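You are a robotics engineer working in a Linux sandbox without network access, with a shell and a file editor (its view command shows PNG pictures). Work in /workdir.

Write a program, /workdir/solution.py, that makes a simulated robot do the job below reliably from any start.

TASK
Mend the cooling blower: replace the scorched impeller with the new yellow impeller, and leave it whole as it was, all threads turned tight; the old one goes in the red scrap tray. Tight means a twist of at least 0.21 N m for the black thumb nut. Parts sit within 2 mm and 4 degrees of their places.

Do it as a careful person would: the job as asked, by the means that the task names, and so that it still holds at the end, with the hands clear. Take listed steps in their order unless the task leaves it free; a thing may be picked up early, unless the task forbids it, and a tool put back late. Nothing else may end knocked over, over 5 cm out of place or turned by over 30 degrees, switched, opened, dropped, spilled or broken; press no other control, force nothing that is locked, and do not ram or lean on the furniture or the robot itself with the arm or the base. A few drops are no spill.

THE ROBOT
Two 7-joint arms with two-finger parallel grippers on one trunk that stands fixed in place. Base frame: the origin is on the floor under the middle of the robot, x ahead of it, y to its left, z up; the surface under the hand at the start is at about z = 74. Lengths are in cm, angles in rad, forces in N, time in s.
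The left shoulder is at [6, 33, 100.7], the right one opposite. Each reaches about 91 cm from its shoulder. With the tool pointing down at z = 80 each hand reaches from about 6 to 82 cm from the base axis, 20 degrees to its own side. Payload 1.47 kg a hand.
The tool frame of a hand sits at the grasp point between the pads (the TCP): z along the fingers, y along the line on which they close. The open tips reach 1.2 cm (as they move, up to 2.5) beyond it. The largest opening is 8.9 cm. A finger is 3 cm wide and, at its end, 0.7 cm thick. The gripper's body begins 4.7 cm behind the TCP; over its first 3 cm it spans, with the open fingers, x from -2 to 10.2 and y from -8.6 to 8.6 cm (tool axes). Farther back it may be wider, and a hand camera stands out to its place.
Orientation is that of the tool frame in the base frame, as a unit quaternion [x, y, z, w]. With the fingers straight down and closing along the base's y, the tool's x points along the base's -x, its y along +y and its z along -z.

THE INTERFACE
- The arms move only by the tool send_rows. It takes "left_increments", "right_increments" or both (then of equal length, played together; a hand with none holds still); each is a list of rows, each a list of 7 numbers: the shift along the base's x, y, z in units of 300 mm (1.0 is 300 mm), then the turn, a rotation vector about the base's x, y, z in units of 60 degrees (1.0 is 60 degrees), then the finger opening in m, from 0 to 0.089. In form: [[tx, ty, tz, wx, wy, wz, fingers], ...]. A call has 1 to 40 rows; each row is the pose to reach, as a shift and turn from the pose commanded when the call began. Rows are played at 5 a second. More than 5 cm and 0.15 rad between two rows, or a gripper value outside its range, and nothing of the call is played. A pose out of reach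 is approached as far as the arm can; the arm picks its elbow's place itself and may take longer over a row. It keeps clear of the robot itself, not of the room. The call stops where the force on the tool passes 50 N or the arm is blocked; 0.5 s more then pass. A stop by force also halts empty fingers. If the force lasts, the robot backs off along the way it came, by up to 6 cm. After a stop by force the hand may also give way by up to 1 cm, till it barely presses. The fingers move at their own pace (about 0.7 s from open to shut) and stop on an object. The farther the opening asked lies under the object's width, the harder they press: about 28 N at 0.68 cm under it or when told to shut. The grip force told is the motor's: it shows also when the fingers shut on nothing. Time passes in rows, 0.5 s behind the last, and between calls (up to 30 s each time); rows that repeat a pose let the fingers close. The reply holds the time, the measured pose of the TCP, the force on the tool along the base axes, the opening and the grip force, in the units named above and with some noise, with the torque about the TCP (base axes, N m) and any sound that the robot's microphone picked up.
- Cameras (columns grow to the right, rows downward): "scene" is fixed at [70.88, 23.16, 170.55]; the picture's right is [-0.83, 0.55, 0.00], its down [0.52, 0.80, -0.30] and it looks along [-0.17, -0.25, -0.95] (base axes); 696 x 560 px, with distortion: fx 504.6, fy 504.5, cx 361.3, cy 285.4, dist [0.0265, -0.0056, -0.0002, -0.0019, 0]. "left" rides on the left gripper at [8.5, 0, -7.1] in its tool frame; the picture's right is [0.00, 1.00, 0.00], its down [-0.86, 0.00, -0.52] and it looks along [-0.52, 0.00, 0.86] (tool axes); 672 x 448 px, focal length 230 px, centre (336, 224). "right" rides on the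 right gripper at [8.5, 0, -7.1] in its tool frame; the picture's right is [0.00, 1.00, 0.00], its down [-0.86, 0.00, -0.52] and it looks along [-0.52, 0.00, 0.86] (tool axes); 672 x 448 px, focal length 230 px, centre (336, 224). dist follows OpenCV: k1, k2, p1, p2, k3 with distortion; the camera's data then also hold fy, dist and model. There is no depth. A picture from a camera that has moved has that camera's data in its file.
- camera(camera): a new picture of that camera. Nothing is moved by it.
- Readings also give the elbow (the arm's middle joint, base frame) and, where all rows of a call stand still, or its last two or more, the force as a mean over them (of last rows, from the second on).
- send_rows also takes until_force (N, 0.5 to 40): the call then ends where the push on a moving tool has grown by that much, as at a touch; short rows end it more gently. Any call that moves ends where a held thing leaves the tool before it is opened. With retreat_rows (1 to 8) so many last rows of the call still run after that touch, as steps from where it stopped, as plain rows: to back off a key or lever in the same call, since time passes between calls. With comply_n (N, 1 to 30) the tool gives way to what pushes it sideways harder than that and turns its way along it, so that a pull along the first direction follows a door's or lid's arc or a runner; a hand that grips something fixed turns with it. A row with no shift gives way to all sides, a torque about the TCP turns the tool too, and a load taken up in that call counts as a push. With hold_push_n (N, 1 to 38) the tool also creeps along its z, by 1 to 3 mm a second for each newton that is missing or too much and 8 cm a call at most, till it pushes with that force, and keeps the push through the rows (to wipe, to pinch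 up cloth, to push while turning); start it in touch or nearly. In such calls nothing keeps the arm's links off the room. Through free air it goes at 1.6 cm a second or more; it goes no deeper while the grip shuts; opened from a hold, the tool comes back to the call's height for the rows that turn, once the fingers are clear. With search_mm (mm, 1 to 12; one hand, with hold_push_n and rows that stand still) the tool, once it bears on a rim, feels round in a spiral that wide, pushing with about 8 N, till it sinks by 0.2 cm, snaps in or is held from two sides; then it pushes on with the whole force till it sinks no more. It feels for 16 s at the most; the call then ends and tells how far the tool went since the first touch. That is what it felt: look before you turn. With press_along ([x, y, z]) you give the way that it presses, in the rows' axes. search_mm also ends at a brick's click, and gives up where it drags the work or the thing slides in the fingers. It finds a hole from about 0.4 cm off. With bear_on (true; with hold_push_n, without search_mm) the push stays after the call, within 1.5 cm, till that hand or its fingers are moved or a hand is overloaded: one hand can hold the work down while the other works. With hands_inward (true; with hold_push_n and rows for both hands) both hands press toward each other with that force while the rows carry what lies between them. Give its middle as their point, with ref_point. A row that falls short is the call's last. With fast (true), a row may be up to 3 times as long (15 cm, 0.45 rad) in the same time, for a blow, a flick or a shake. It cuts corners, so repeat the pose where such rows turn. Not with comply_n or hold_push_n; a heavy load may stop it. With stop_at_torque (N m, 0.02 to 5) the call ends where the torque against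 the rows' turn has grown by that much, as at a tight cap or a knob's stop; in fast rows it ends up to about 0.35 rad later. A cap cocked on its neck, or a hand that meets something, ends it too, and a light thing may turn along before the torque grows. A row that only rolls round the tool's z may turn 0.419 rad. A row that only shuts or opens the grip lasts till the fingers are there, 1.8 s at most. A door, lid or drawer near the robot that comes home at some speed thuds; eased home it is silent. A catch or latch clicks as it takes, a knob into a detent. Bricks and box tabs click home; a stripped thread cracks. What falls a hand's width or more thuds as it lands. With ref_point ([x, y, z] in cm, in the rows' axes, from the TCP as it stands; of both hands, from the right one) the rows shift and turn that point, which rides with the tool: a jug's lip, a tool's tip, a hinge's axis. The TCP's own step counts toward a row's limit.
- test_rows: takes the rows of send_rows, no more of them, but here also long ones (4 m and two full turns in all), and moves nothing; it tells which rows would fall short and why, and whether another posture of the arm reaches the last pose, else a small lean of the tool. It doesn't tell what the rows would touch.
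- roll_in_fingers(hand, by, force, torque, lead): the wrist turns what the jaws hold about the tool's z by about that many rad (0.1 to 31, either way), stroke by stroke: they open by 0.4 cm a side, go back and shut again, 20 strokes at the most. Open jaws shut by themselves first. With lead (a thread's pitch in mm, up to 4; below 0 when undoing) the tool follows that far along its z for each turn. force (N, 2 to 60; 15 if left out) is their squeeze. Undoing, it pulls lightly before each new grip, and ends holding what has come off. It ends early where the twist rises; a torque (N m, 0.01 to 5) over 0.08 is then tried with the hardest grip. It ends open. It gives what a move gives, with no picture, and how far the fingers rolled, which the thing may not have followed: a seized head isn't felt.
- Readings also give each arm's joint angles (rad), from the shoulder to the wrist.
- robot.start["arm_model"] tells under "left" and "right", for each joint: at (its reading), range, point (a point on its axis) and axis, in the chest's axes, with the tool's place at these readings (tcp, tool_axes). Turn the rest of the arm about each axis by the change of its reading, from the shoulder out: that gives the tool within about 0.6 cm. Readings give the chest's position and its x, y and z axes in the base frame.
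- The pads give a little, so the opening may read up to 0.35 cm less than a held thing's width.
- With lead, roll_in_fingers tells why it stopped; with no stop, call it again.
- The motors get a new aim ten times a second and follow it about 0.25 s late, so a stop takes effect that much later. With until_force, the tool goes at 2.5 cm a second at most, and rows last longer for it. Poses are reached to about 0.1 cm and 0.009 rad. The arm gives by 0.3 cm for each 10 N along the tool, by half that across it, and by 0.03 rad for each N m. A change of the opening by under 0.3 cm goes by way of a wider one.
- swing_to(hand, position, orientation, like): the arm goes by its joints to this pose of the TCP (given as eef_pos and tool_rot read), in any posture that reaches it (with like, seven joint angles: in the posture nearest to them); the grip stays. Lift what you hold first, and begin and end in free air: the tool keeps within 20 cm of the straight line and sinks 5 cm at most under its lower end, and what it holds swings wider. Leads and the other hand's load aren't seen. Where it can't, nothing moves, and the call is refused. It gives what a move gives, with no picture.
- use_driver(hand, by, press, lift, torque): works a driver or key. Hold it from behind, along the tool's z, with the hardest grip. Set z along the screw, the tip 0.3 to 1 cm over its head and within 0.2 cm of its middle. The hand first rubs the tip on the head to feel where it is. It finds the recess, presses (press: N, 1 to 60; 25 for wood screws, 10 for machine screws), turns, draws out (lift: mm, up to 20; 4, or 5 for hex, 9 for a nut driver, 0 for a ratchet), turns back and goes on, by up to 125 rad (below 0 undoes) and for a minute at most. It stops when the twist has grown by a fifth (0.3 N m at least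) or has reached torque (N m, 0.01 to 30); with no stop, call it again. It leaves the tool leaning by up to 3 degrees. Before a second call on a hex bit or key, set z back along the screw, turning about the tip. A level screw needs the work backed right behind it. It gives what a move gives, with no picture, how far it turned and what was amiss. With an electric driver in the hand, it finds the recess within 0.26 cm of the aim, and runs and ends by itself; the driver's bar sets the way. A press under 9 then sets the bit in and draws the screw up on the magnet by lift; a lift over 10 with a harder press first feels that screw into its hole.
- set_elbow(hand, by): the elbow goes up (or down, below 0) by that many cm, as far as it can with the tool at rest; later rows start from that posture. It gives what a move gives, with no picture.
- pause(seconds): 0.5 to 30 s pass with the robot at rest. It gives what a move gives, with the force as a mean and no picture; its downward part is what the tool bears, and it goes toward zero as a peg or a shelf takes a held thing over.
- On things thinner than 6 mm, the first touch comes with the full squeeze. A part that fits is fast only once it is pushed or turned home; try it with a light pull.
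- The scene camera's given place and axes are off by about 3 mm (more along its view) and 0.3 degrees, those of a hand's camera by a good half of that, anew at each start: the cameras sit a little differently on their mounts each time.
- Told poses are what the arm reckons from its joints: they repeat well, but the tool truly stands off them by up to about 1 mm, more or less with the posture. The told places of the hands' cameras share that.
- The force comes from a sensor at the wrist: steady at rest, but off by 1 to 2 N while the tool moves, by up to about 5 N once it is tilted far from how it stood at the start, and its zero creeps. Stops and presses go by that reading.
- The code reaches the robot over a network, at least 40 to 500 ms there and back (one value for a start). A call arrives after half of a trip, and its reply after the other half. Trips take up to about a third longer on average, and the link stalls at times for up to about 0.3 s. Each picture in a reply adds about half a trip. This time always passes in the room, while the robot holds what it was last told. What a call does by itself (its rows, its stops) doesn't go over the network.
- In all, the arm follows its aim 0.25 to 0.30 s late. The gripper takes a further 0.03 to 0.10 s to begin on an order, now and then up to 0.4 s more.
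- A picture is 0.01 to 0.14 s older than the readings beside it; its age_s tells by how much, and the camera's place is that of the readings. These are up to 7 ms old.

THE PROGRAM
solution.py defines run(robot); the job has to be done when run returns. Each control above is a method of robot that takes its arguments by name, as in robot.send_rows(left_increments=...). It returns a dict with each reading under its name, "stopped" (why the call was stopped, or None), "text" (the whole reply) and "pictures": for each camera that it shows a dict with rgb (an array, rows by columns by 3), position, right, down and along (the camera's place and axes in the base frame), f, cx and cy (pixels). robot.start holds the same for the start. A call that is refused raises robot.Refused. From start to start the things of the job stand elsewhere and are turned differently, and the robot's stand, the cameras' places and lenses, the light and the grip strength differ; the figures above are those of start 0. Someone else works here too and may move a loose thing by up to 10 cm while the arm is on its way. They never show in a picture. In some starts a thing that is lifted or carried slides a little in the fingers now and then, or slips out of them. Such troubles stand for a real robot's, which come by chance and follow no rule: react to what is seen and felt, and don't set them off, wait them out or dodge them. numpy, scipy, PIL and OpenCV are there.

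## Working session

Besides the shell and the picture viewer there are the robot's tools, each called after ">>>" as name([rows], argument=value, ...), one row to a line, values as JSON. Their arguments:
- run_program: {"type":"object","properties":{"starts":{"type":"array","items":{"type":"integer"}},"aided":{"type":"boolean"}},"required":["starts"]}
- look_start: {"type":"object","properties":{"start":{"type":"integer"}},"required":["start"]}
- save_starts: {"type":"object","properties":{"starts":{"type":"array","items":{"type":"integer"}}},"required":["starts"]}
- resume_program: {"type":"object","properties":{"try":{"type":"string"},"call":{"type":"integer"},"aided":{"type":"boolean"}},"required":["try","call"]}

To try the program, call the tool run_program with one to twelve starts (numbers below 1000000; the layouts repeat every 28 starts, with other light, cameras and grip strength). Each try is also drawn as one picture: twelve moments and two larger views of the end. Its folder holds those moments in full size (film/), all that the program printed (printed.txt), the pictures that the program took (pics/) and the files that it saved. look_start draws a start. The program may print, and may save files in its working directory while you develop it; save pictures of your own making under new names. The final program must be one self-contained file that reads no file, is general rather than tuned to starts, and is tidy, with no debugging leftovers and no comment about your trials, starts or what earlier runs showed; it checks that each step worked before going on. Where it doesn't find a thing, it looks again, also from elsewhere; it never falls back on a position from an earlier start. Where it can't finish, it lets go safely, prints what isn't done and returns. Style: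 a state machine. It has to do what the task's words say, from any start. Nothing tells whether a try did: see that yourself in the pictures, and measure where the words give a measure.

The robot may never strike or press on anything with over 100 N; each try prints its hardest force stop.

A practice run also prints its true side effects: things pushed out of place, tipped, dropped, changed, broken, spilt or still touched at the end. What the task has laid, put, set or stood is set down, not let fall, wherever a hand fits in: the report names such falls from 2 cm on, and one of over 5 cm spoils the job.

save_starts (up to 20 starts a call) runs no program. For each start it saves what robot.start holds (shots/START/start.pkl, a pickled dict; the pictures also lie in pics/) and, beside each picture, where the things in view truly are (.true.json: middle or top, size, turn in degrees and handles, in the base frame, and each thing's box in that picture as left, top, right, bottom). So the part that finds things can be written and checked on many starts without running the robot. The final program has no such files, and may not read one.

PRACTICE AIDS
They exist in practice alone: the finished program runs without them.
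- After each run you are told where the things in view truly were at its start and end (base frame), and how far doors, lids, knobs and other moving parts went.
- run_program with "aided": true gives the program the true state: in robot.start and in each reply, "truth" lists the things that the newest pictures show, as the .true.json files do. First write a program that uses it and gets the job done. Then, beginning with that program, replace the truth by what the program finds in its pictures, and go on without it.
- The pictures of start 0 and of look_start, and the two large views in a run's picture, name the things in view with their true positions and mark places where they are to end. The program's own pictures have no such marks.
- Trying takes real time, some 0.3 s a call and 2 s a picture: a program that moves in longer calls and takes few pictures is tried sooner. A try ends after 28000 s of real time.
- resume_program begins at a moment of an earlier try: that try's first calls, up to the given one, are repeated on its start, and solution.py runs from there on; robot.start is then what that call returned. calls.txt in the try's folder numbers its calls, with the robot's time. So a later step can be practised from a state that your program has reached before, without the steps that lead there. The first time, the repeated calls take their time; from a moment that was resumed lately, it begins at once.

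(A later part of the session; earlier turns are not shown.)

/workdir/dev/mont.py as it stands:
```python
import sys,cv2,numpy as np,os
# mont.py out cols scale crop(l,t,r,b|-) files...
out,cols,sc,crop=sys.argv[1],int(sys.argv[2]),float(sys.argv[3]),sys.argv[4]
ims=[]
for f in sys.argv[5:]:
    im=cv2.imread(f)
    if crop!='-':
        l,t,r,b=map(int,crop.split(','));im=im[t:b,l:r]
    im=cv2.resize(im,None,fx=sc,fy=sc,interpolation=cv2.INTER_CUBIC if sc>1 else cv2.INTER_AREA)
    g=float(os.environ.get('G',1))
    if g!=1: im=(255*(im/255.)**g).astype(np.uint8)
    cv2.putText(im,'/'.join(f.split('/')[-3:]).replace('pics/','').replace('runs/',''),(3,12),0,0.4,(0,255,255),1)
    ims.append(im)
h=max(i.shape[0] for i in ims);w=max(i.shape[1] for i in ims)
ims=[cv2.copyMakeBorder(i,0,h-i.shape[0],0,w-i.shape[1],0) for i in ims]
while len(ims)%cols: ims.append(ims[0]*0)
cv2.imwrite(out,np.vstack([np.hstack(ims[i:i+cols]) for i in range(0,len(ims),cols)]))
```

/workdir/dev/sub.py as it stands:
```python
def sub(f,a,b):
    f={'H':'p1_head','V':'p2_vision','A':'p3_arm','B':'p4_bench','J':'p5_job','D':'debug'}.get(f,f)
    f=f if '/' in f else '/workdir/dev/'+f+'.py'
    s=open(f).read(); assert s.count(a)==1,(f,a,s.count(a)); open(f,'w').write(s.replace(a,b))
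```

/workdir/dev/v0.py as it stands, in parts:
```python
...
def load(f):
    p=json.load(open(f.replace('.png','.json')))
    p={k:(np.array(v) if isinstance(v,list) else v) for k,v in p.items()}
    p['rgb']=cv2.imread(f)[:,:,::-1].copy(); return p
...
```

>>> run_program(starts=[0,2,5,8,11,13,25,27], aided=true)

```text
start 0: the program ran to its end; ended at 976 s after 632 calls; force stops 0; side effects: none; picture: runs/009_start0/film.png
truly, at the start (base frame, cm): yellow impeller middle [76.4, 5.2, 75.6], turned 87.0 degrees; blower cover middle [61.5, -3.1, 82.9], turned 180.0 degrees; black thumb nut middle [61.5, -3.0, 82.9], turned 180.0 degrees; black thumb nut middle [68.3, -3.0, 82.5], turned 180.0 degrees; black thumb nut middle [54.7, -3.0, 82.5], turned 180.0 degrees; scorched impeller middle [61.5, -3.0, 80.6], turned 180.0 degrees; scrap tray top [43.8, -1.5, 74.4], turned 180.0 degrees; red scrap tray middle [43.8, -1.5, 75.8], turned 180.0 degrees; leaflet middle [64.5, -29.5, 87.3], turned -173.0 degrees
truly, at the end (base frame, cm): yellow impeller middle [61.5, -3.0, 80.6], turned 73.0 degrees; blower cover middle [61.5, -3.0, 82.9], turned 180.0 degrees; black thumb nut middle [61.5, -3.0, 82.9], turned -49.0 degrees; black thumb nut middle [68.3, -3.0, 82.5], turned -54.0 degrees; black thumb nut middle [54.7, -3.0, 82.5], turned -60.0 degrees; scorched impeller middle [43.8, -1.5, 76.0], turned -168.0 degrees; scrap tray top [43.8, -1.5, 74.4], turned 180.0 degrees; leaflet middle [64.5, -29.5, 87.3], turned -173.0 degrees; red scrap tray middle [43.8, -1.5, 75.8], turned 180.0 degrees

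start 2: the program ran to its end; ended at 704 s after 389 calls; force stops 0; side effects: blower cover is still touched; picture: runs/009_start2/film.png
truly, at the start (base frame, cm): yellow impeller middle [79.1, -10.9, 75.6], turned -137.0 degrees; blower cover middle [66.5, -13.1, 82.9], turned 180.0 degrees; black thumb nut middle [66.5, -13.0, 82.9], turned 180.0 degrees; black thumb nut middle [73.3, -13.0, 82.5], turned 180.0 degrees; black thumb nut middle [59.7, -13.0, 82.5], turned 180.0 degrees; scorched impeller middle [66.5, -13.0, 80.6], turned 180.0 degrees; scrap tray top [48.8, -11.5, 74.4], turned 180.0 degrees; leaflet middle [63.2, -39.6, 87.3], turned -168.0 degrees; red scrap tray middle [48.8, -11.5, 75.8], turned 180.0 degrees
truly, at the end (base frame, cm): yellow impeller middle [66.5, -13.0, 80.6], turned -136.0 degrees; blower cover middle [47.8, -24.3, 86.7], turned 180.0 degrees; black thumb nut middle [66.5, -13.0, 82.9], turned -48.0 degrees; black thumb nut middle [73.6, -23.4, 74.7], turned -142.0 degrees; black thumb nut middle [55.2, -23.4, 74.7], turned 176.0 degrees; scorched impeller middle [48.8, -11.5, 76.0], turned -171.0 degrees; scrap tray top [48.8, -11.5, 74.4], turned 180.0 degrees; red scrap tray middle [48.8, -11.5, 75.8], turned 180.0 degrees; leaflet middle [63.2, -39.6, 87.3], turned -168.0 degrees

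start 5: the program ran to its end; ended at 951 s after 622 calls; force stops 0; side effects: none; picture: runs/009_start5/film.png
truly, at the start (base frame, cm): yellow impeller middle [58.4, -1.0, 75.6], turned -9.0 degrees; blower cover middle [61.5, -13.1, 82.9], turned 180.0 degrees; black thumb nut middle [61.5, -13.0, 82.9], turned 180.0 degrees; black thumb nut middle [68.3, -13.0, 82.5], turned 180.0 degrees; black thumb nut middle [54.7, -13.0, 82.5], turned 180.0 degrees; scorched impeller middle [61.5, -13.0, 80.6], turned 180.0 degrees; scrap tray top [43.8, -11.5, 74.4], turned 180.0 degrees; red scrap tray middle [43.8, -11.5, 75.8], turned 180.0 degrees; leaflet middle [60.1, -41.7, 87.3], turned -176.0 degrees
truly, at the end (base frame, cm): yellow impeller middle [61.5, -13.0, 80.6], turned -20.0 degrees; blower cover middle [61.5, -13.1, 82.9], turned 180.0 degrees; black thumb nut middle [61.5, -13.0, 82.9], turned -49.0 degrees; black thumb nut middle [68.3, -13.0, 82.5], turned -54.0 degrees; black thumb nut middle [54.7, -13.0, 82.5], turned -59.0 degrees; scorched impeller middle [43.9, -11.4, 76.0], turned -170.0 degrees; scrap tray top [43.8, -11.5, 74.4], turned 180.0 degrees; red scrap tray middle [43.8, -11.5, 75.8], turned 180.0 degrees; leaflet middle [60.1, -41.7, 87.3], turned -176.0 degrees

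start 8: the program ran to its end; ended at 1021 s after 587 calls; force stops 0; side effects: none; picture: runs/009_start8/film.png
truly, at the start (base frame, cm): yellow impeller middle [78.5, -13.5, 75.6], turned -176.0 degrees; blower cover middle [61.5, -8.0, 82.9], turned 180.0 degrees; black thumb nut middle [61.5, -8.0, 82.9], turned -180.0 degrees; black thumb nut middle [68.3, -8.0, 82.5], turned -180.0 degrees; black thumb nut middle [54.7, -8.0, 82.5], turned -180.0 degrees; scrap tray top [46.5, -11.4, 74.4], turned 1.0 degrees; leaflet middle [55.4, -30.9, 87.3], turned 177.0 degrees; red scrap tray middle [46.5, -11.4, 75.8], turned 1.0 degrees
truly, at the end (base frame, cm): yellow impeller middle [61.5, -8.0, 80.6], turned -164.0 degrees; blower cover middle [65.1, -10.2, 82.9], turned -170.0 degrees; black thumb nut middle [68.6, -18.4, 74.7], turned -145.0 degrees; black thumb nut middle [48.6, 0.8, 74.7], turned -123.0 degrees; scorched impeller middle [46.6, -11.4, 76.0], turned -136.0 degrees; scrap tray top [46.5, -11.4, 74.4], turned 1.0 degrees; leaflet middle [55.4, -30.9, 87.3], turned 177.0 degrees; red scrap tray middle [46.5, -11.4, 75.8], turned 1.0 degrees

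start 11: the program ran to its end; ended at 1078 s after 617 calls; force stops 0; side effects: none; picture: runs/009_start11/film.png
truly, at the start (base frame, cm): yellow impeller middle [51.8, -0.6, 75.6], turned 107.0 degrees; blower cover middle [56.5, -13.0, 82.9], turned 180.0 degrees; black thumb nut middle [56.5, -13.0, 82.9], turned -180.0 degrees; black thumb nut middle [63.3, -13.0, 82.5], turned -180.0 degrees; black thumb nut middle [49.7, -13.0, 82.5], turned -180.0 degrees; scorched impeller middle [56.5, -13.0, 80.6], turned -180.0 degrees; scrap tray top [38.8, -11.5, 74.4], turned 180.0 degrees; leaflet middle [58.4, -46.5, 87.3], turned 180.0 degrees; red scrap tray middle [38.8, -11.5, 75.8], turned 180.0 degrees
truly, at the end (base frame, cm): yellow impeller middle [56.5, -13.0, 80.6], turned 92.0 degrees; blower cover middle [56.6, -13.0, 82.9], turned 180.0 degrees; black thumb nut middle [56.5, -13.0, 82.9], turned -45.0 degrees; black thumb nut middle [63.3, -13.0, 82.5], turned -56.0 degrees; black thumb nut middle [49.7, -13.0, 82.5], turned -53.0 degrees; scorched impeller middle [38.7, -11.5, 76.0], turned -169.0 degrees; scrap tray top [38.8, -11.5, 74.4], turned -180.0 degrees; red scrap tray middle [38.8, -11.5, 75.8], turned -180.0 degrees; leaflet middle [58.4, -46.5, 87.3], turned 180.0 degrees

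start 13: the program ran to its end; ended at 1447 s after 738 calls; force stops 0; side effects: none; picture: runs/009_start13/film.png
truly, at the start (base frame, cm): yellow impeller middle [62.2, 4.0, 75.6], turned 57.0 degrees; blower cover middle [66.5, -8.1, 82.9], turned 180.0 degrees; black thumb nut middle [66.5, -8.0, 82.9], turned 180.0 degrees; black thumb nut middle [73.3, -8.0, 82.5], turned 180.0 degrees; black thumb nut middle [59.7, -8.0, 82.5], turned 180.0 degrees; scorched impeller middle [66.5, -8.0, 80.6], turned 180.0 degrees; scrap tray top [50.1, -7.1, 74.4], turned -180.0 degrees; leaflet middle [63.3, -25.7, 87.3], turned 180.0 degrees; red scrap tray middle [50.1, -7.1, 75.8], turned -180.0 degrees
truly, at the end (base frame, cm): yellow impeller middle [66.5, -8.0, 80.6], turned 47.0 degrees; blower cover middle [66.5, -8.1, 82.9], turned 179.0 degrees; black thumb nut middle [66.5, -8.0, 82.9], turned -51.0 degrees; black thumb nut middle [73.3, -8.0, 82.5], turned 136.0 degrees; black thumb nut middle [59.7, -8.0, 82.5], turned -64.0 degrees; scorched impeller middle [50.1, -7.1, 76.0], turned -172.0 degrees; scrap tray top [50.1, -7.1, 74.4], turned -180.0 degrees; leaflet middle [63.3, -25.7, 87.3], turned 180.0 degrees; red scrap tray middle [50.1, -7.1, 75.8], turned -180.0 degrees

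start 25: the program ran to its end; ended at 525 s after 278 calls; force stops 0; side effects: new impeller is still touched; pressed on wallx+ with the arm or base; picture: runs/009_start25/film.png
truly, at the start (base frame, cm): yellow impeller middle [83.9, -0.3, 75.6], turned -1.0 degrees; blower cover middle [61.5, -8.0, 82.9], turned 180.0 degrees; black thumb nut middle [61.5, -8.0, 82.9], turned -180.0 degrees; black thumb nut middle [68.3, -8.0, 82.5], turned -180.0 degrees; black thumb nut middle [54.7, -8.0, 82.5], turned -180.0 degrees; scorched impeller middle [61.5, -8.0, 80.6], turned -180.0 degrees; scrap tray top [43.8, -6.5, 74.4], turned 180.0 degrees; leaflet middle [63.5, -33.1, 87.3], turned -175.0 degrees; red scrap tray middle [43.8, -6.5, 75.8], turned 180.0 degrees
truly, at the end (base frame, cm): yellow impeller middle [47.2, -6.9, 87.8], turned 38.0 degrees; blower cover middle [61.4, 5.6, 75.5], turned 180.0 degrees; black thumb nut middle [48.7, 5.7, 74.7], turned -117.0 degrees; black thumb nut middle [68.7, -19.1, 74.7], turned -147.0 degrees; black thumb nut middle [50.3, -18.4, 74.7], turned 175.0 degrees; scorched impeller middle [43.9, -6.5, 76.0], turned -169.0 degrees; scrap tray top [43.8, -6.5, 74.4], turned 180.0 degrees; red scrap tray middle [43.8, -6.5, 75.8], turned 180.0 degrees; leaflet middle [63.5, -33.1, 87.3], turned -175.0 degrees

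start 27: the program ran to its end; ended at 1287 s after 783 calls; force stops 0; side effects: none; picture: runs/009_start27/film.png
truly, at the start (base frame, cm): yellow impeller middle [63.1, 9.1, 75.6], turned -124.0 degrees; blower cover middle [66.5, -3.1, 82.9], turned 180.0 degrees; black thumb nut middle [66.5, -3.0, 82.9], turned 180.0 degrees; black thumb nut middle [73.3, -3.0, 82.5], turned 180.0 degrees; black thumb nut middle [59.7, -3.0, 82.5], turned 180.0 degrees; scorched impeller middle [66.5, -3.0, 80.6], turned 180.0 degrees; scrap tray top [48.8, -1.5, 74.4], turned 180.0 degrees; red scrap tray middle [48.8, -1.5, 75.8], turned 180.0 degrees; leaflet middle [65.5, -30.0, 87.3], turned 174.0 degrees
truly, at the end (base frame, cm): yellow impeller middle [66.5, -3.0, 80.6], turned -127.0 degrees; blower cover middle [66.6, -3.1, 82.9], turned 180.0 degrees; black thumb nut middle [66.5, -3.0, 82.9], turned -64.0 degrees; black thumb nut middle [73.3, -3.0, 82.5], turned -124.0 degrees; black thumb nut middle [59.7, -3.0, 82.5], turned -54.0 degrees; scorched impeller middle [48.8, -1.5, 76.0], turned -170.0 degrees; scrap tray top [48.8, -1.5, 74.4], turned 180.0 degrees; leaflet middle [65.5, -30.0, 87.3], turned 174.0 degrees
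```

```bash
cd /workdir; cat > dev/brief.sh <<'E'
#!/bin/bash
# brief.sh RUNPREFIX : troubles and extras of each try
for d in /workdir/runs/$1*; do echo "== $(basename $d)"; grep -E '^  [A-Z_]+:|EXTRA|^Not done|^The |Traceback|Error|^(remove|fit) ' $d/printed.txt | sed -E 's/^   ([0-9]+) .*(t=[0-9]+).*EXTRA/  \1 \2/' | cut -c1-170 | uniq -c | sed -E 's/^ +1 //' | awk '/^(remove|fit) /{step=$0;next}{if(step!=""){print " ["step"]";step=""};print}'; done
E
chmod +x dev/brief.sh; dev/brief.sh 009
```

```text
== 009_start0
 [fit the near cover nut]
The blower is mended.
== 009_start11
 [fit the yellow impeller]
  PICK_UP: the yellow impeller is no longer where it was seen
  293 t=560 ['the right tool went since the first touch: [-0.05, -0.04, -3.02]']
 [fit the near cover nut]
The blower is mended.
== 009_start13
 [fit the near cover nut]
The blower is mended.
== 009_start2
 [fit the cover]
  PICK_UP: the cover is no longer where it was seen
      7   SET_ASIDE: the left hand fell short of its aim
The hands are not clear: the left hand fell short of its aim
Not done: fit the cover, fit the far cover nut, fit the near cover nut
== 009_start25
 [fit the yellow impeller]
  270 t=509 ['the right forearm leant on something, up to 184 N', 'hardest press of base, trunk or arm so far: 135 N', 'stops so far: 1']
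  SET_ASIDE: stopped in row 13 (right hand): the arm was blocked (forearm on something outside); the commanded pose is now the measured one
  271 t=510 ['the right forearm leant on something, up to 161 N', 'hardest press of base, trunk or arm so far: 145 N', 'stops so far: 2']
  SET_ASIDE: stopped in row 2 (right hand): the arm was blocked (forearm on something outside); the commanded pose is now the measured one
  272 t=512 ['the right forearm leant on something, up to 74 N', 'hardest press of base, trunk or arm so far: 145 N', 'stops so far: 3']
  SET_ASIDE: stopped in row 2 (right hand): the arm was blocked (forearm on something outside); the commanded pose is now the measured one
  273 t=515 ['the right forearm leant on something, up to 115 N', 'hardest press of base, trunk or arm so far: 145 N', 'stops so far: 4']
  SET_ASIDE: stopped in row 3 (right hand): the arm was blocked (forearm on something outside); the commanded pose is now the measured one
  274 t=517 ['the right forearm leant on something, up to 111 N', 'hardest press of base, trunk or arm so far: 145 N', 'stops so far: 5']
  SET_ASIDE: stopped in row 2 (right hand): the arm was blocked (forearm on something outside); the commanded pose is now the measured one
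  275 t=518 ['the right forearm leant on something, up to 180 N', 'hardest press of base, trunk or arm so far: 173 N', 'stops so far: 6']
  SET_ASIDE: stopped in row 2 (right hand): the arm was blocked (forearm on something outside); the commanded pose is now the measured one
  276 t=521 ['the right forearm leant on something, up to 64 N', 'hardest press of base, trunk or arm so far: 173 N', 'stops so far: 7']
  SET_ASIDE: stopped in row 2 (right hand): the arm was blocked (forearm on something outside); the commanded pose is now the measured one
  277 t=523 ['the right forearm leant on something, up to 46 N', 'hardest press of base, trunk or arm so far: 173 N', 'stops so far: 8']
  SET_ASIDE: stopped in row 2 (right hand): the arm was blocked (forearm on something outside); the commanded pose is now the measured one
  278 t=525 ['the right forearm leant on something, up to 72 N', 'hardest press of base, trunk or arm so far: 173 N', 'stops so far: 9']
The hands are not clear: stopped in row 2 (right hand): the arm was blocked (forearm on something outside); the commanded pose is now the measured one
Not done: fit the yellow impeller, fit the shaft nut, fit the cover, fit the far cover nut, fit the near cover nut
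== 009_start27
  5 t=13 ['the right forearm leant on something, up to 52 N', 'hardest press of base, trunk or arm so far: 40 N', 'stops so far: 1']
  FIND_BLOWER: stopped in row 11 (right hand): the arm was blocked (forearm on something outside); the commanded pose is now the measured one
  6 t=14 ['hardest press of base, trunk or arm so far: 40 N', 'stops so far: 1']
  7 t=17 ['hardest press of base, trunk or arm so far: 40 N', 'stops so far: 1']
  9 t=20 ['hardest press of base, trunk or arm so far: 40 N', 'stops so far: 1']
  11 t=24 ['hardest press of base, trunk or arm so far: 40 N', 'stops so far: 1']
  13 t=27 ['hardest press of base, trunk or arm so far: 40 N', 'stops so far: 1']
  15 t=31 ['hardest press of base, trunk or arm so far: 40 N', 'stops so far: 1']
  16 t=33 ['hardest press of base, trunk or arm so far: 40 N', 'stops so far: 1']
  18 t=35 ['hardest press of base, trunk or arm so far: 40 N', 'stops so far: 1']
  20 t=38 ['hardest press of base, trunk or arm so far: 40 N', 'stops so far: 1']
  21 t=40 ['hardest press of base, trunk or arm so far: 40 N', 'stops so far: 1']
  22 t=44 ['hardest press of base, trunk or arm so far: 40 N', 'stops so far: 1']
  23 t=44 ['hardest press of base, trunk or arm so far: 40 N', 'stops so far: 1']
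 [remove the near cover nut]
  24 t=45 ['hardest press of base, trunk or arm so far: 40 N', 'stops so far: 1']
  25 t=48 ['hardest press of base, trunk or arm so far: 40 N', 'stops so far: 1']
  27 t=50 ['hardest press of base, trunk or arm so far: 40 N', 'stops so far: 1']
  30 t=54 ['hardest press of base, trunk or arm so far: 40 N', 'stops so far: 1']
  31 t=55 ['hardest press of base, trunk or arm so far: 40 N', 'stops so far: 1']
  33 t=56 ['hardest press of base, trunk or arm so far: 40 N', 'stops so far: 1']
  34 t=58 ['hardest press of base, trunk or arm so far: 40 N', 'stops so far: 1']
  35 t=60 ['hardest press of base, trunk or arm so far: 40 N', 'stops so far: 1']
  36 t=61 ['hardest press of base, trunk or arm so far: 40 N', 'stops so far: 1']
  37 t=64 ['hardest press of base, trunk or arm so far: 40 N', 'stops so far: 1']
  38 t=65 ['hardest press of base, trunk or arm so far: 40 N', 'stops so far: 1']
  39 t=68 ['hardest press of base, trunk or arm so far: 40 N', 'stops so far: 1']
  40 t=68 ['hardest press of base, trunk or arm so far: 40 N', 'stops so far: 1']
  41 t=69 ['hardest press of base, trunk or arm so far: 40 N', 'stops so far: 1']
  42 t=71 ['hardest press of base, trunk or arm so far: 40 N', 'stops so far: 1']
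  43 t=73 ['hardest press of base, trunk or arm so far: 40 N', 'stops so far: 1']
  44 t=74 ['hardest press of base, trunk or arm so far: 40 N', 'stops so far: 1']
  45 t=77 ['hardest press of base, trunk or arm so far: 40 N', 'stops so far: 1']
  46 t=78 ['hardest press of base, trunk or arm so far: 40 N', 'stops so far: 1']
  47 t=81 ['hardest press of base, trunk or arm so far: 40 N', 'stops so far: 1']
  48 t=82 ['hardest press of base, trunk or arm so far: 40 N', 'stops so far: 1']
  49 t=84 ['hardest press of base, trunk or arm so far: 40 N', 'stops so far: 1']
  50 t=86 ['hardest press of base, trunk or arm so far: 40 N', 'stops so far: 1']
  51 t=88 ['hardest press of base, trunk or arm so far: 40 N', 'stops so far: 1']
  52 t=89 ['hardest press of base, trunk or arm so far: 40 N', 'stops so far: 1']
  53 t=92 ['hardest press of base, trunk or arm so far: 40 N', 'stops so far: 1']
  54 t=93 ['hardest press of base, trunk or arm so far: 40 N', 'stops so far: 1']
  55 t=96 ['hardest press of base, trunk or arm so far: 40 N', 'stops so far: 1']
  56 t=97 ['hardest press of base, trunk or arm so far: 40 N', 'stops so far: 1']
  57 t=99 ['hardest press of base, trunk or arm so far: 40 N', 'stops so far: 1']
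  58 t=101 ['hardest press of base, trunk or arm so far: 40 N', 'stops so far: 1']
  59 t=103 ['hardest press of base, trunk or arm so far: 40 N', 'stops so far: 1']
  60 t=104 ['hardest press of base, trunk or arm so far: 40 N', 'stops so far: 1']
  61 t=107 ['hardest press of base, trunk or arm so far: 40 N', 'stops so far: 1']
  62 t=108 ['hardest press of base, trunk or arm so far: 40 N', 'stops so far: 1']
  63 t=110 ['hardest press of base, trunk or arm so far: 40 N', 'stops so far: 1']
  64 t=112 ['hardest press of base, trunk or arm so far: 40 N', 'stops so far: 1']
  65 t=114 ['hardest press of base, trunk or arm so far: 40 N', 'stops so far: 1']
  66 t=116 ['hardest press of base, trunk or arm so far: 40 N', 'stops so far: 1']
  67 t=118 ['hardest press of base, trunk or arm so far: 40 N', 'stops so far: 1']
  68 t=119 ['hardest press of base, trunk or arm so far: 40 N', 'stops so far: 1']
  69 t=121 ['hardest press of base, trunk or arm so far: 40 N', 'stops so far: 1']
  70 t=123 ['hardest press of base, trunk or arm so far: 40 N', 'stops so far: 1']
  71 t=126 ['hardest press of base, trunk or arm so far: 40 N', 'stops so far: 1']
  72 t=127 ['hardest press of base, trunk or arm so far: 40 N', 'stops so far: 1']
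  73 t=128 ['hardest press of base, trunk or arm so far: 40 N', 'stops so far: 1']
  74 t=130 ['hardest press of base, trunk or arm so far: 40 N', 'stops so far: 1']
  75 t=132 ['hardest press of base, trunk or arm so far: 40 N', 'stops so far: 1']
  76 t=134 ['hardest press of base, trunk or arm so far: 40 N', 'stops so far: 1']
  77 t=136 ['hardest press of base, trunk or arm so far: 40 N', 'stops so far: 1']
  78 t=137 ['hardest press of base, trunk or arm so far: 40 N', 'stops so far: 1']
  79 t=140 ['hardest press of base, trunk or arm so far: 40 N', 'stops so far: 1']
  80 t=141 ['hardest press of base, trunk or arm so far: 40 N', 'stops so far: 1']
  81 t=144 ['hardest press of base, trunk or arm so far: 40 N', 'stops so far: 1']
  82 t=146 ['hardest press of base, trunk or arm so far: 40 N', 'stops so far: 1']
  83 t=147 ['hardest press of base, trunk or arm so far: 40 N', 'stops so far: 1']
  84 t=148 ['hardest press of base, trunk or arm so far: 40 N', 'stops so far: 1']
  85 t=153 ['hardest press of base, trunk or arm so far: 40 N', 'stops so far: 1']
  86 t=154 ['hardest press of base, trunk or arm so far: 40 N', 'stops so far: 1']
  87 t=156 ['hardest press of base, trunk or arm so far: 40 N', 'stops so far: 1']
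  88 t=159 ['hardest press of base, trunk or arm so far: 40 N', 'stops so far: 1']
  89 t=160 ['hardest press of base, trunk or arm so far: 40 N', 'stops so far: 1']
  90 t=162 ['hardest press of base, trunk or arm so far: 40 N', 'stops so far: 1']
 [remove the far cover nut]
  91 t=165 ['hardest press of base, trunk or arm so far: 40 N', 'stops so far: 1']
  93 t=167 ['hardest press of base, trunk or arm so far: 40 N', 'stops so far: 1']
  96 t=171 ['hardest press of base, trunk or arm so far: 40 N', 'stops so far: 1']
  97 t=173 ['hardest press of base, trunk or arm so far: 40 N', 'stops so far: 1']
  99 t=174 ['hardest press of base, trunk or arm so far: 40 N', 'stops so far: 1']
  100 t=174 ['hardest press of base, trunk or arm so far: 40 N', 'stops so far: 1']
  101 t=177 ['hardest press of base, trunk or arm so far: 40 N', 'stops so far: 1']
  102 t=178 ['hardest press of base, trunk or arm so far: 40 N', 'stops so far: 1']
  103 t=180 ['hardest press of base, trunk or arm so far: 40 N', 'stops so far: 1']
  104 t=182 ['hardest press of base, trunk or arm so far: 40 N', 'stops so far: 1']
  105 t=184 ['hardest press of base, trunk or arm so far: 40 N', 'stops so far: 1']
  106 t=187 ['hardest press of base, trunk or arm so far: 40 N', 'stops so far: 1']
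  107 t=188 ['hardest press of base, trunk or arm so far: 40 N', 'stops so far: 1']
  108 t=191 ['hardest press of base, trunk or arm so far: 40 N', 'stops so far: 1']
  109 t=192 ['hardest press of base, trunk or arm so far: 40 N', 'stops so far: 1']
  110 t=195 ['hardest press of base, trunk or arm so far: 40 N', 'stops so far: 1']
  111 t=197 ['hardest press of base, trunk or arm so far: 40 N', 'stops so far: 1']
  112 t=200 ['hardest press of base, trunk or arm so far: 40 N', 'stops so far: 1']
  113 t=201 ['hardest press of base, trunk or arm so far: 40 N', 'stops so far: 1']
  114 t=204 ['hardest press of base, trunk or arm so far: 40 N', 'stops so far: 1']
  115 t=206 ['hardest press of base, trunk or arm so far: 40 N', 'stops so far: 1']
  116 t=209 ['hardest press of base, trunk or arm so far: 40 N', 'stops so far: 1']
  117 t=210 ['hardest press of base, trunk or arm so far: 40 N', 'stops so far: 1']
  118 t=213 ['hardest press of base, trunk or arm so far: 40 N', 'stops so far: 1']
  119 t=214 ['hardest press of base, trunk or arm so far: 40 N', 'stops so far: 1']
  120 t=215 ['hardest press of base, trunk or arm so far: 40 N', 'stops so far: 1']
  121 t=218 ['hardest press of base, trunk or arm so far: 40 N', 'stops so far: 1']
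  122 t=219 ['hardest press of base, trunk or arm so far: 40 N', 'stops so far: 1']
  123 t=222 ['hardest press of base, trunk or arm so far: 40 N', 'stops so far: 1']
  124 t=224 ['hardest press of base, trunk or arm so far: 40 N', 'stops so far: 1']
  125 t=227 ['hardest press of base, trunk or arm so far: 40 N', 'stops so far: 1']
  126 t=228 ['hardest press of base, trunk or arm so far: 40 N', 'stops so far: 1']
  127 t=231 ['hardest press of base, trunk or arm so far: 40 N', 'stops so far: 1']
  128 t=233 ['hardest press of base, trunk or arm so far: 40 N', 'stops so far: 1']
  129 t=236 ['hardest press of base, trunk or arm so far: 40 N', 'stops so far: 1']
  130 t=237 ['hardest press of base, trunk or arm so far: 40 N', 'stops so far: 1']
  131 t=240 ['hardest press of base, trunk or arm so far: 40 N', 'stops so far: 1']
  132 t=241 ['hardest press of base, trunk or arm so far: 40 N', 'stops so far: 1']
  133 t=244 ['hardest press of base, trunk or arm so far: 40 N', 'stops so far: 1']
  134 t=245 ['hardest press of base, trunk or arm so far: 40 N', 'stops so far: 1']
  135 t=248 ['hardest press of base, trunk or arm so far: 40 N', 'stops so far: 1']
  136 t=250 ['hardest press of base, trunk or arm so far: 40 N', 'stops so far: 1']
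  137 t=253 ['hardest press of base, trunk or arm so far: 40 N', 'stops so far: 1']
  138 t=254 ['hardest press of base, trunk or arm so far: 40 N', 'stops so far: 1']
  139 t=257 ['hardest press of base, trunk or arm so far: 40 N', 'stops so far: 1']
  140 t=258 ['hardest press of base, trunk or arm so far: 40 N', 'stops so far: 1']
  141 t=262 ['hardest press of base, trunk or arm so far: 40 N', 'stops so far: 1']
  142 t=262 ['hardest press of base, trunk or arm so far: 40 N', 'stops so far: 1']
  143 t=266 ['hardest press of base, trunk or arm so far: 40 N', 'stops so far: 1']
  144 t=267 ['hardest press of base, trunk or arm so far: 40 N', 'stops so far: 1']
  145 t=270 ['hardest press of base, trunk or arm so far: 40 N', 'stops so far: 1']
  146 t=271 ['hardest press of base, trunk or arm so far: 40 N', 'stops so far: 1']
  147 t=274 ['hardest press of base, trunk or arm so far: 40 N', 'stops so far: 1']
  148 t=276 ['hardest press of base, trunk or arm so far: 40 N', 'stops so far: 1']
  149 t=279 ['hardest press of base, trunk or arm so far: 40 N', 'stops so far: 1']
  150 t=280 ['hardest press of base, trunk or arm so far: 40 N', 'stops so far: 1']
  151 t=283 ['hardest press of base, trunk or arm so far: 40 N', 'stops so far: 1']
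  152 t=284 ['hardest press of base, trunk or arm so far: 40 N', 'stops so far: 1']
  153 t=288 ['hardest press of base, trunk or arm so far: 40 N', 'stops so far: 1']
  154 t=288 ['hardest press of base, trunk or arm so far: 40 N', 'stops so far: 1']
  155 t=292 ['hardest press of base, trunk or arm so far: 40 N', 'stops so far: 1']
  156 t=293 ['hardest press of base, trunk or arm so far: 40 N', 'stops so far: 1']
< truncated lines 183-600 >
...ss of base, trunk or arm so far: 40 N', 'stops so far: 1']
  606 t=1061 ['hardest press of base, trunk or arm so far: 40 N', 'stops so far: 1']
  607 t=1062 ['hardest press of base, trunk or arm so far: 40 N', 'stops so far: 1']
  608 t=1065 ['hardest press of base, trunk or arm so far: 40 N', 'stops so far: 1']
  609 t=1066 ['hardest press of base, trunk or arm so far: 40 N', 'stops so far: 1']
  610 t=1069 ['hardest press of base, trunk or arm so far: 40 N', 'stops so far: 1']
  611 t=1070 ['hardest press of base, trunk or arm so far: 40 N', 'stops so far: 1']
  612 t=1073 ['hardest press of base, trunk or arm so far: 40 N', 'stops so far: 1']
  613 t=1074 ['hardest press of base, trunk or arm so far: 40 N', 'stops so far: 1']
  614 t=1077 ['hardest press of base, trunk or arm so far: 40 N', 'stops so far: 1']
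  615 t=1078 ['hardest press of base, trunk or arm so far: 40 N', 'stops so far: 1']
  616 t=1081 ['hardest press of base, trunk or arm so far: 40 N', 'stops so far: 1']
  617 t=1082 ['hardest press of base, trunk or arm so far: 40 N', 'stops so far: 1']
  618 t=1086 ['hardest press of base, trunk or arm so far: 40 N', 'stops so far: 1']
  619 t=1087 ['hardest press of base, trunk or arm so far: 40 N', 'stops so far: 1']
  620 t=1090 ['hardest press of base, trunk or arm so far: 40 N', 'stops so far: 1']
  621 t=1092 ['hardest press of base, trunk or arm so far: 40 N', 'stops so far: 1']
  622 t=1093 ['hardest press of base, trunk or arm so far: 40 N', 'stops so far: 1']
  623 t=1094 ['hardest press of base, trunk or arm so far: 40 N', 'stops so far: 1']
  624 t=1096 ['hardest press of base, trunk or arm so far: 40 N', 'stops so far: 1']
  625 t=1097 ['hardest press of base, trunk or arm so far: 40 N', 'stops so far: 1']
  626 t=1098 ['hardest press of base, trunk or arm so far: 40 N', 'stops so far: 1']
  627 t=1099 ['hardest press of base, trunk or arm so far: 40 N', 'stops so far: 1']
  628 t=1100 ['hardest press of base, trunk or arm so far: 40 N', 'stops so far: 1']
  629 t=1100 ['hardest press of base, trunk or arm so far: 40 N', 'stops so far: 1']
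  630 t=1101 ['hardest press of base, trunk or arm so far: 40 N', 'stops so far: 1']
  631 t=1103 ['hardest press of base, trunk or arm so far: 40 N', 'stops so far: 1']
  632 t=1104 ['hardest press of base, trunk or arm so far: 40 N', 'stops so far: 1']
  633 t=1105 ['hardest press of base, trunk or arm so far: 40 N', 'stops so far: 1']
  634 t=1105 ['hardest press of base, trunk or arm so far: 40 N', 'stops so far: 1']
  635 t=1106 ['hardest press of base, trunk or arm so far: 40 N', 'stops so far: 1']
  636 t=1107 ['hardest press of base, trunk or arm so far: 40 N', 'stops so far: 1']
  637 t=1108 ['hardest press of base, trunk or arm so far: 40 N', 'stops so far: 1']
  638 t=1109 ['hardest press of base, trunk or arm so far: 40 N', 'stops so far: 1']
  639 t=1110 ['hardest press of base, trunk or arm so far: 40 N', 'stops so far: 1']
  640 t=1110 ['hardest press of base, trunk or arm so far: 40 N', 'stops so far: 1']
  641 t=1111 ['hardest press of base, trunk or arm so far: 40 N', 'stops so far: 1']
  642 t=1112 ['hardest press of base, trunk or arm so far: 40 N', 'stops so far: 1']
  643 t=1113 ['hardest press of base, trunk or arm so far: 40 N', 'stops so far: 1']
  644 t=1114 ['hardest press of base, trunk or arm so far: 40 N', 'stops so far: 1']
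  645 t=1114 ['hardest press of base, trunk or arm so far: 40 N', 'stops so far: 1']
  646 t=1115 ['hardest press of base, trunk or arm so far: 40 N', 'stops so far: 1']
  647 t=1116 ['hardest press of base, trunk or arm so far: 40 N', 'stops so far: 1']
  648 t=1117 ['hardest press of base, trunk or arm so far: 40 N', 'stops so far: 1']
  649 t=1118 ['hardest press of base, trunk or arm so far: 40 N', 'stops so far: 1']
  650 t=1118 ['hardest press of base, trunk or arm so far: 40 N', 'stops so far: 1']
  651 t=1119 ['hardest press of base, trunk or arm so far: 40 N', 'stops so far: 1']
  652 t=1120 ['hardest press of base, trunk or arm so far: 40 N', 'stops so far: 1']
  653 t=1121 ['hardest press of base, trunk or arm so far: 40 N', 'stops so far: 1']
  654 t=1122 ['hardest press of base, trunk or arm so far: 40 N', 'stops so far: 1']
  655 t=1122 ['hardest press of base, trunk or arm so far: 40 N', 'stops so far: 1']
  656 t=1123 ['hardest press of base, trunk or arm so far: 40 N', 'stops so far: 1']
  657 t=1124 ['hardest press of base, trunk or arm so far: 40 N', 'stops so far: 1']
  658 t=1125 ['hardest press of base, trunk or arm so far: 40 N', 'stops so far: 1']
  659 t=1126 ['hardest press of base, trunk or arm so far: 40 N', 'stops so far: 1']
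  660 t=1126 ['hardest press of base, trunk or arm so far: 40 N', 'stops so far: 1']
  661 t=1127 ['hardest press of base, trunk or arm so far: 40 N', 'stops so far: 1']
  662 t=1128 ['hardest press of base, trunk or arm so far: 40 N', 'stops so far: 1']
  663 t=1129 ['hardest press of base, trunk or arm so far: 40 N', 'stops so far: 1']
  664 t=1130 ['hardest press of base, trunk or arm so far: 40 N', 'stops so far: 1']
  665 t=1130 ['hardest press of base, trunk or arm so far: 40 N', 'stops so far: 1']
  666 t=1131 ['hardest press of base, trunk or arm so far: 40 N', 'stops so far: 1']
  667 t=1132 ['hardest press of base, trunk or arm so far: 40 N', 'stops so far: 1']
  668 t=1134 ['hardest press of base, trunk or arm so far: 40 N', 'stops so far: 1']
 [fit the near cover nut]
  670 t=1134 ['hardest press of base, trunk or arm so far: 40 N', 'stops so far: 1']
  671 t=1137 ['hardest press of base, trunk or arm so far: 40 N', 'stops so far: 1']
  673 t=1139 ['hardest press of base, trunk or arm so far: 40 N', 'stops so far: 1']
  674 t=1140 ['hardest press of base, trunk or arm so far: 40 N', 'stops so far: 1']
  676 t=1142 ['hardest press of base, trunk or arm so far: 40 N', 'stops so far: 1']
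  677 t=1145 ['hardest press of base, trunk or arm so far: 40 N', 'stops so far: 1']
  678 t=1146 ['hardest press of base, trunk or arm so far: 40 N', 'stops so far: 1']
  680 t=1148 ['hardest press of base, trunk or arm so far: 40 N', 'stops so far: 1']
  681 t=1153 ['hardest press of base, trunk or arm so far: 40 N', 'stops so far: 1']
  682 t=1154 ['hardest press of base, trunk or arm so far: 40 N', 'stops so far: 1']
  684 t=1155 ['hardest press of base, trunk or arm so far: 40 N', 'stops so far: 1']
  685 t=1159 ['hardest press of base, trunk or arm so far: 40 N', 'stops so far: 1']
  686 t=1165 ['hardest press of base, trunk or arm so far: 40 N', 'stops so far: 1']
  687 t=1167 ['hardest press of base, trunk or arm so far: 40 N', 'stops so far: 1']
  688 t=1168 ['hardest press of base, trunk or arm so far: 40 N', 'stops so far: 1']
  689 t=1170 ['hardest press of base, trunk or arm so far: 40 N', 'stops so far: 1']
  690 t=1171 ['hardest press of base, trunk or arm so far: 40 N', 'stops so far: 1']
  691 t=1172 ['hardest press of base, trunk or arm so far: 40 N', 'stops so far: 1']
  692 t=1175 ['hardest press of base, trunk or arm so far: 40 N', 'stops so far: 1']
  693 t=1176 ['hardest press of base, trunk or arm so far: 40 N', 'stops so far: 1']
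  694 t=1178 ['hardest press of base, trunk or arm so far: 40 N', 'stops so far: 1']
  695 t=1179 ['hardest press of base, trunk or arm so far: 40 N', 'stops so far: 1']
  696 t=1182 ['hardest press of base, trunk or arm so far: 40 N', 'stops so far: 1']
  697 t=1183 ['hardest press of base, trunk or arm so far: 40 N', 'stops so far: 1']
  698 t=1185 ['hardest press of base, trunk or arm so far: 40 N', 'stops so far: 1']
  699 t=1186 ['hardest press of base, trunk or arm so far: 40 N', 'stops so far: 1']
  700 t=1189 ['hardest press of base, trunk or arm so far: 40 N', 'stops so far: 1']
  701 t=1190 ['hardest press of base, trunk or arm so far: 40 N', 'stops so far: 1']
  702 t=1192 ['hardest press of base, trunk or arm so far: 40 N', 'stops so far: 1']
  703 t=1193 ['hardest press of base, trunk or arm so far: 40 N', 'stops so far: 1']
  704 t=1194 ['hardest press of base, trunk or arm so far: 40 N', 'stops so far: 1']
  705 t=1196 ['hardest press of base, trunk or arm so far: 40 N', 'stops so far: 1']
  706 t=1198 ['hardest press of base, trunk or arm so far: 40 N', 'stops so far: 1']
  707 t=1200 ['hardest press of base, trunk or arm so far: 40 N', 'stops so far: 1']
  708 t=1201 ['hardest press of base, trunk or arm so far: 40 N', 'stops so far: 1']
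  709 t=1203 ['hardest press of base, trunk or arm so far: 40 N', 'stops so far: 1']
  710 t=1204 ['hardest press of base, trunk or arm so far: 40 N', 'stops so far: 1']
  711 t=1207 ['hardest press of base, trunk or arm so far: 40 N', 'stops so far: 1']
  712 t=1208 ['hardest press of base, trunk or arm so far: 40 N', 'stops so far: 1']
  713 t=1210 ['hardest press of base, trunk or arm so far: 40 N', 'stops so far: 1']
  714 t=1211 ['hardest press of base, trunk or arm so far: 40 N', 'stops so far: 1']
  715 t=1214 ['hardest press of base, trunk or arm so far: 40 N', 'stops so far: 1']
  716 t=1214 ['hardest press of base, trunk or arm so far: 40 N', 'stops so far: 1']
  717 t=1217 ['hardest press of base, trunk or arm so far: 40 N', 'stops so far: 1']
  718 t=1218 ['hardest press of base, trunk or arm so far: 40 N', 'stops so far: 1']
  719 t=1220 ['hardest press of base, trunk or arm so far: 40 N', 'stops so far: 1']
  720 t=1222 ['hardest press of base, trunk or arm so far: 40 N', 'stops so far: 1']
  721 t=1224 ['hardest press of base, trunk or arm so far: 40 N', 'stops so far: 1']
  722 t=1225 ['hardest press of base, trunk or arm so far: 40 N', 'stops so far: 1']
  723 t=1228 ['hardest press of base, trunk or arm so far: 40 N', 'stops so far: 1']
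  724 t=1229 ['hardest press of base, trunk or arm so far: 40 N', 'stops so far: 1']
  725 t=1232 ['hardest press of base, trunk or arm so far: 40 N', 'stops so far: 1']
  726 t=1233 ['hardest press of base, trunk or arm so far: 40 N', 'stops so far: 1']
  727 t=1235 ['hardest press of base, trunk or arm so far: 40 N', 'stops so far: 1']
  728 t=1236 ['hardest press of base, trunk or arm so far: 40 N', 'stops so far: 1']
  729 t=1238 ['hardest press of base, trunk or arm so far: 40 N', 'stops so far: 1']
  730 t=1238 ['hardest press of base, trunk or arm so far: 40 N', 'stops so far: 1']
  731 t=1240 ['hardest press of base, trunk or arm so far: 40 N', 'stops so far: 1']
  732 t=1241 ['hardest press of base, trunk or arm so far: 40 N', 'stops so far: 1']
  733 t=1242 ['hardest press of base, trunk or arm so far: 40 N', 'stops so far: 1']
  734 t=1242 ['hardest press of base, trunk or arm so far: 40 N', 'stops so far: 1']
  735 t=1243 ['hardest press of base, trunk or arm so far: 40 N', 'stops so far: 1']
  736 t=1244 ['hardest press of base, trunk or arm so far: 40 N', 'stops so far: 1']
  737 t=1245 ['hardest press of base, trunk or arm so far: 40 N', 'stops so far: 1']
  738 t=1246 ['hardest press of base, trunk or arm so far: 40 N', 'stops so far: 1']
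  739 t=1246 ['hardest press of base, trunk or arm so far: 40 N', 'stops so far: 1']
  740 t=1247 ['hardest press of base, trunk or arm so far: 40 N', 'stops so far: 1']
  741 t=1248 ['hardest press of base, trunk or arm so far: 40 N', 'stops so far: 1']
  742 t=1249 ['hardest press of base, trunk or arm so far: 40 N', 'stops so far: 1']
  743 t=1250 ['hardest press of base, trunk or arm so far: 40 N', 'stops so far: 1']
  744 t=1250 ['hardest press of base, trunk or arm so far: 40 N', 'stops so far: 1']
  745 t=1251 ['hardest press of base, trunk or arm so far: 40 N', 'stops so far: 1']
  746 t=1252 ['hardest press of base, trunk or arm so far: 40 N', 'stops so far: 1']
  747 t=1253 ['hardest press of base, trunk or arm so far: 40 N', 'stops so far: 1']
  748 t=1254 ['hardest press of base, trunk or arm so far: 40 N', 'stops so far: 1']
  749 t=1254 ['hardest press of base, trunk or arm so far: 40 N', 'stops so far: 1']
  750 t=1255 ['hardest press of base, trunk or arm so far: 40 N', 'stops so far: 1']
  751 t=1256 ['hardest press of base, trunk or arm so far: 40 N', 'stops so far: 1']
  752 t=1257 ['hardest press of base, trunk or arm so far: 40 N', 'stops so far: 1']
  753 t=1258 ['hardest press of base, trunk or arm so far: 40 N', 'stops so far: 1']
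  754 t=1258 ['hardest press of base, trunk or arm so far: 40 N', 'stops so far: 1']
  755 t=1260 ['hardest press of base, trunk or arm so far: 40 N', 'stops so far: 1']
  756 t=1261 ['hardest press of base, trunk or arm so far: 40 N', 'stops so far: 1']
  757 t=1262 ['hardest press of base, trunk or arm so far: 40 N', 'stops so far: 1']
  758 t=1263 ['hardest press of base, trunk or arm so far: 40 N', 'stops so far: 1']
  759 t=1264 ['hardest press of base, trunk or arm so far: 40 N', 'stops so far: 1']
  760 t=1264 ['hardest press of base, trunk or arm so far: 40 N', 'stops so far: 1']
  761 t=1265 ['hardest press of base, trunk or arm so far: 40 N', 'stops so far: 1']
  762 t=1266 ['hardest press of base, trunk or arm so far: 40 N', 'stops so far: 1']
  763 t=1267 ['hardest press of base, trunk or arm so far: 40 N', 'stops so far: 1']
  764 t=1268 ['hardest press of base, trunk or arm so far: 40 N', 'stops so far: 1']
  765 t=1268 ['hardest press of base, trunk or arm so far: 40 N', 'stops so far: 1']
  766 t=1269 ['hardest press of base, trunk or arm so far: 40 N', 'stops so far: 1']
  767 t=1270 ['hardest press of base, trunk or arm so far: 40 N', 'stops so far: 1']
  768 t=1271 ['hardest press of base, trunk or arm so far: 40 N', 'stops so far: 1']
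  769 t=1272 ['hardest press of base, trunk or arm so far: 40 N', 'stops so far: 1']
  770 t=1272 ['hardest press of base, trunk or arm so far: 40 N', 'stops so far: 1']
  771 t=1273 ['hardest press of base, trunk or arm so far: 40 N', 'stops so far: 1']
  772 t=1274 ['hardest press of base, trunk or arm so far: 40 N', 'stops so far: 1']
  773 t=1276 ['hardest press of base, trunk or arm so far: 40 N', 'stops so far: 1']
  774 t=1277 ['hardest press of base, trunk or arm so far: 40 N', 'stops so far: 1']
  776 t=1278 ['hardest press of base, trunk or arm so far: 40 N', 'stops so far: 1']
  777 t=1280 ['hardest press of base, trunk or arm so far: 40 N', 'stops so far: 1']
  779 t=1283 ['hardest press of base, trunk or arm so far: 40 N', 'stops so far: 1']
  782 t=1284 ['hardest press of base, trunk or arm so far: 40 N', 'stops so far: 1']
  783 t=1287 ['the right forearm leant on something, up to 7 N', 'hardest press of base, trunk or arm so far: 40 N', 'stops so far: 1']
The blower is mended.
== 009_start5
 [fit the near cover nut]
The blower is mended.
== 009_start8
 [fit the yellow impeller]
  SET_ASIDE: the yellow impeller has slid in the fingers
 [fit the cover]
  FIT: the right hand fell short of its aim
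  SET_ASIDE: the cover has slid in the fingers
  SET_ASIDE: it slipped out of the fingers
      5   PICK_UP: the cover is not to be seen
Not done: fit the cover, fit the far cover nut, fit the near cover nut
```

```bash
cd /workdir && python3 - <<'E'
import sys; sys.path.insert(0,'dev')
from sub import sub
sub('D',"('left','right','chest','time_s','stopped')","('left','right','chest','time_s','stopped','hardest press','stops so far')")
E
cat > dev/brief.sh <<'E'
#!/bin/bash
# brief.sh RUNPREFIX : troubles and extras of each try (at most 25 lines each)
for d in /workdir/runs/$1*; do echo "== $(basename $d)"; grep -E '^  [A-Z_]+:|EXTRA|^Not done|^The |Traceback|Error|^(remove|fit) ' $d/printed.txt | grep -v "EXTRA \['hardest" | sed -E 's/^   ([0-9]+) .*(t=[0-9]+).*EXTRA/  \1 \2/' | cut -c1-150 | uniq -c | sed -E 's/^ +1 //' | awk '/^(remove|fit) /{step=$0;next}/^The blower is/{print;next}{if(step!=""){print " ["step"]";step=""};print}' | head -${2:-25}; done
E
head -8 runs/009_start27/printed.txt | cut -c1-140; sed -n '/^   26[5-9] /p;/^   270 /p' runs/009_start25/printed.txt | cut -c1-140
cat > dev/lg.py <<'E'
import pickle,numpy as np
np.set_printoptions(precision=3,suppress=True,linewidth=200)
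def log(run):
    out=[None]
    with open(f'/workdir/runs/{run}/log.pkl','rb') as f:
        while True:
            try: out.append(pickle.load(f))
            except EOFError: return out
E
python3 - <<'E'
import sys; sys.path.insert(0,'/workdir/dev')
from lg import *
for run,ks in (('009_start27',[4,5,6,7,779,783]),('009_start25',[266,268,269,270])):
    L=log(run)
    for k in ks:
        r=L[k][2]
        if 'right_eef_pos' in r: print(run,k,r['right_eef_pos'],r['right_joint angles'],r['right_elbow'])
print(L[266][2].keys())
E
```

```text
   1 l 2 t=1 p=[42.92, 17.56, 109.69] h=179.9 F=[0.3, -0.2, 0.1] T=[0.05, 0.03, 0.0] w=8.88 g=0.1 j3=-0.5   
   2 l 24 t=6 p=[34.69, 38.65, 109.66] h=-14.1 F=[0.2, -0.2, -0.3] T=[0.04, 0.05, -0.01] w=8.88 g=0.1 j3=-0.3   
   3 l 5 t=8 p=[32.97, 42.99, 109.75] h=20.3 F=[0.0, 0.1, -0.1] T=[-0.01, -0.01, 0.0] w=8.88 g=0.2 j3=-0.2   
   4 r 3 t=9 p=[42.85, -17.48, 109.68] h=180.0 F=[-0.2, 0.1, -0.2] T=[-0.02, -0.03, 0.01] w=8.88 g=0.1 j3=-0.3   
   5 r 24 t=13 p=[39.02, -20.95, 109.6] h=114.7 F=[0.1, -0.1, 0.0] T=[0.01, 0.03, 0.01] w=8.88 g=0.1 j3=-0.1  STOP stopped in row 11 (right 
  FIND_BLOWER: stopped in row 11 (right hand): the arm was blocked (forearm on something outside); the commanded pose is now the measured on
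   6 r 1 t=14 p=[39.03, -20.97, 109.69] h=114.8 F=[0.2, 0.0, -0.2] T=[-0.01, 0.03, 0.0] w=8.88 g=0.2 j3=-0.1   EXTRA ['hardest press of base
   7 r 15 t=17 p=[32.98, -26.97, 109.63] h=12.5 F=[-0.4, -0.1, 0.0] T=[0.01, -0.05, -0.01] w=8.88 g=0.1 j3=0.1   EXTRA ['hardest press of ba
   265 r 1 t=497 p=[83.25, -0.62, 83.17] h=22.8 F=[-0.5, 0.0, -0.1] T=[-0.02, -0.06, -0.03] w=3.37 g=0.0 j3=0.2   
   266 r 15 t=500 p=[83.28, -0.62, 78.86] h=22.8 F=[-0.8, -0.2, 1.5] T=[0.01, -0.03, -0.03] w=3.37 g=0.3 j3=0.2 {'until_force': 4.0}  
   267 r 1 t=502 p=[83.26, -0.61, 78.74] h=22.7 F=[-0.3, 0.1, -0.1] T=[-0.02, -0.05, -0.04] w=1.82 g=21.1 j3=0.2   
   268 camera right
   269 r 8 t=505 p=[83.24, -0.64, 90.36] h=22.7 F=[-0.3, 0.0, -0.6] T=[0.01, -0.05, -0.03] w=1.82 g=20.4 j3=0.2   
   270 r 15 t=509 p=[53.17, -13.55, 90.51] h=51.7 F=[-2.3, 0.0, 0.7] T=[0.02, -0.17, -0.12] w=1.82 g=21.0 j3=1.5  STOP stopped in row 13 (ri
009_start27 4 [42.85, -17.48, 109.68] [0.805, -0.281, -0.342, 1.941, -0.094, 1.468, -2.656] [4.91, -36.69, 130.2]
009_start27 5 [39.02, -20.95, 109.6] [0.49, -0.422, -0.106, 2.077, -0.051, 1.489, -1.604] [-0.09, -36.89, 129.61]
009_start27 6 [39.03, -20.97, 109.69] [0.492, -0.429, -0.105, 2.082, -0.052, 1.482, -1.602] [-0.31, -37.0, 129.48]
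009_start27 7 [32.98, -26.97, 109.63] [0.063, -0.686, 0.099, 2.257, 0.066, 1.564, -0.079] [-8.49, -33.4, 126.7]
009_start27 779 [47.14, 0.6, 107.23] [0.473, 0.005, 0.215, 1.794, -0.007, 1.133, 0.003] [10.21, -29.61, 130.01]
009_start27 783 [32.97, -27.0, 109.62] [0.291, -0.684, -0.051, 2.26, -0.026, 1.56, 0.035] [-7.82, -37.41, 126.69]
009_start25 266 [83.28, -0.62, 78.86] [0.297, 1.255, 0.188, 0.874, -0.333, 0.367, 0.169] [33.89, -23.39, 104.89]
009_start25 269 [83.24, -0.64, 90.36] [0.281, 1.054, 0.223, 0.913, -0.302, 0.532, 0.14] [32.59, -24.1, 110.69]
009_start25 270 [53.17, -13.55, 90.51] [-1.269, 0.422, 1.546, 2.51, -0.23, 0.093, -0.527] [14.6, -43.01, 127.41]
dict_keys(['stopped', 'text', 'time_s', 'left_eef_pos', 'left_tool_rot', 'left_contact_force', 'left_torque', 'left_grip_width', 'left_gripper_force', 'left_joint angles', 'left_elbow', 'right_eef_pos', 'right_tool_rot', 'right_contact_force', 'right_torque', 'right_grip_width', 'right_gripper_force', 'right_joint angles', 'right_elbow', "right joints allow a turn about the tool's z of", 'chest position', 'chest axes', 'truth', 'pictures'])
```

```bash
cd /workdir && ls runs/009_start25/film runs/009_start27/film | tr '\n' ' '; python3 dev/mont.py /tmp/a.png 2 0.9 - $(ls runs/009_start25/film/* | tail -2) runs/009_start27/pics/000_scene.png runs/009_start27/pics/000_right.png
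```

```text
runs/009_start25/film: 00_0s.png 01_23s.png 02_56s.png 03_79s.png 04_102s.png 05_131s.png 06_176s.png 07_219s.png 08_273s.png 09_331s.png 10_454s.png 11_525s.png  runs/009_start27/film: 00_0s.png 01_50s.png 02_92s.png 03_153s.png 04_236s.png 05_365s.png 06_478s.png 07_604s.png 08_749s.png 09_923s.png 10_1139s.png 11_1287s.png 
```

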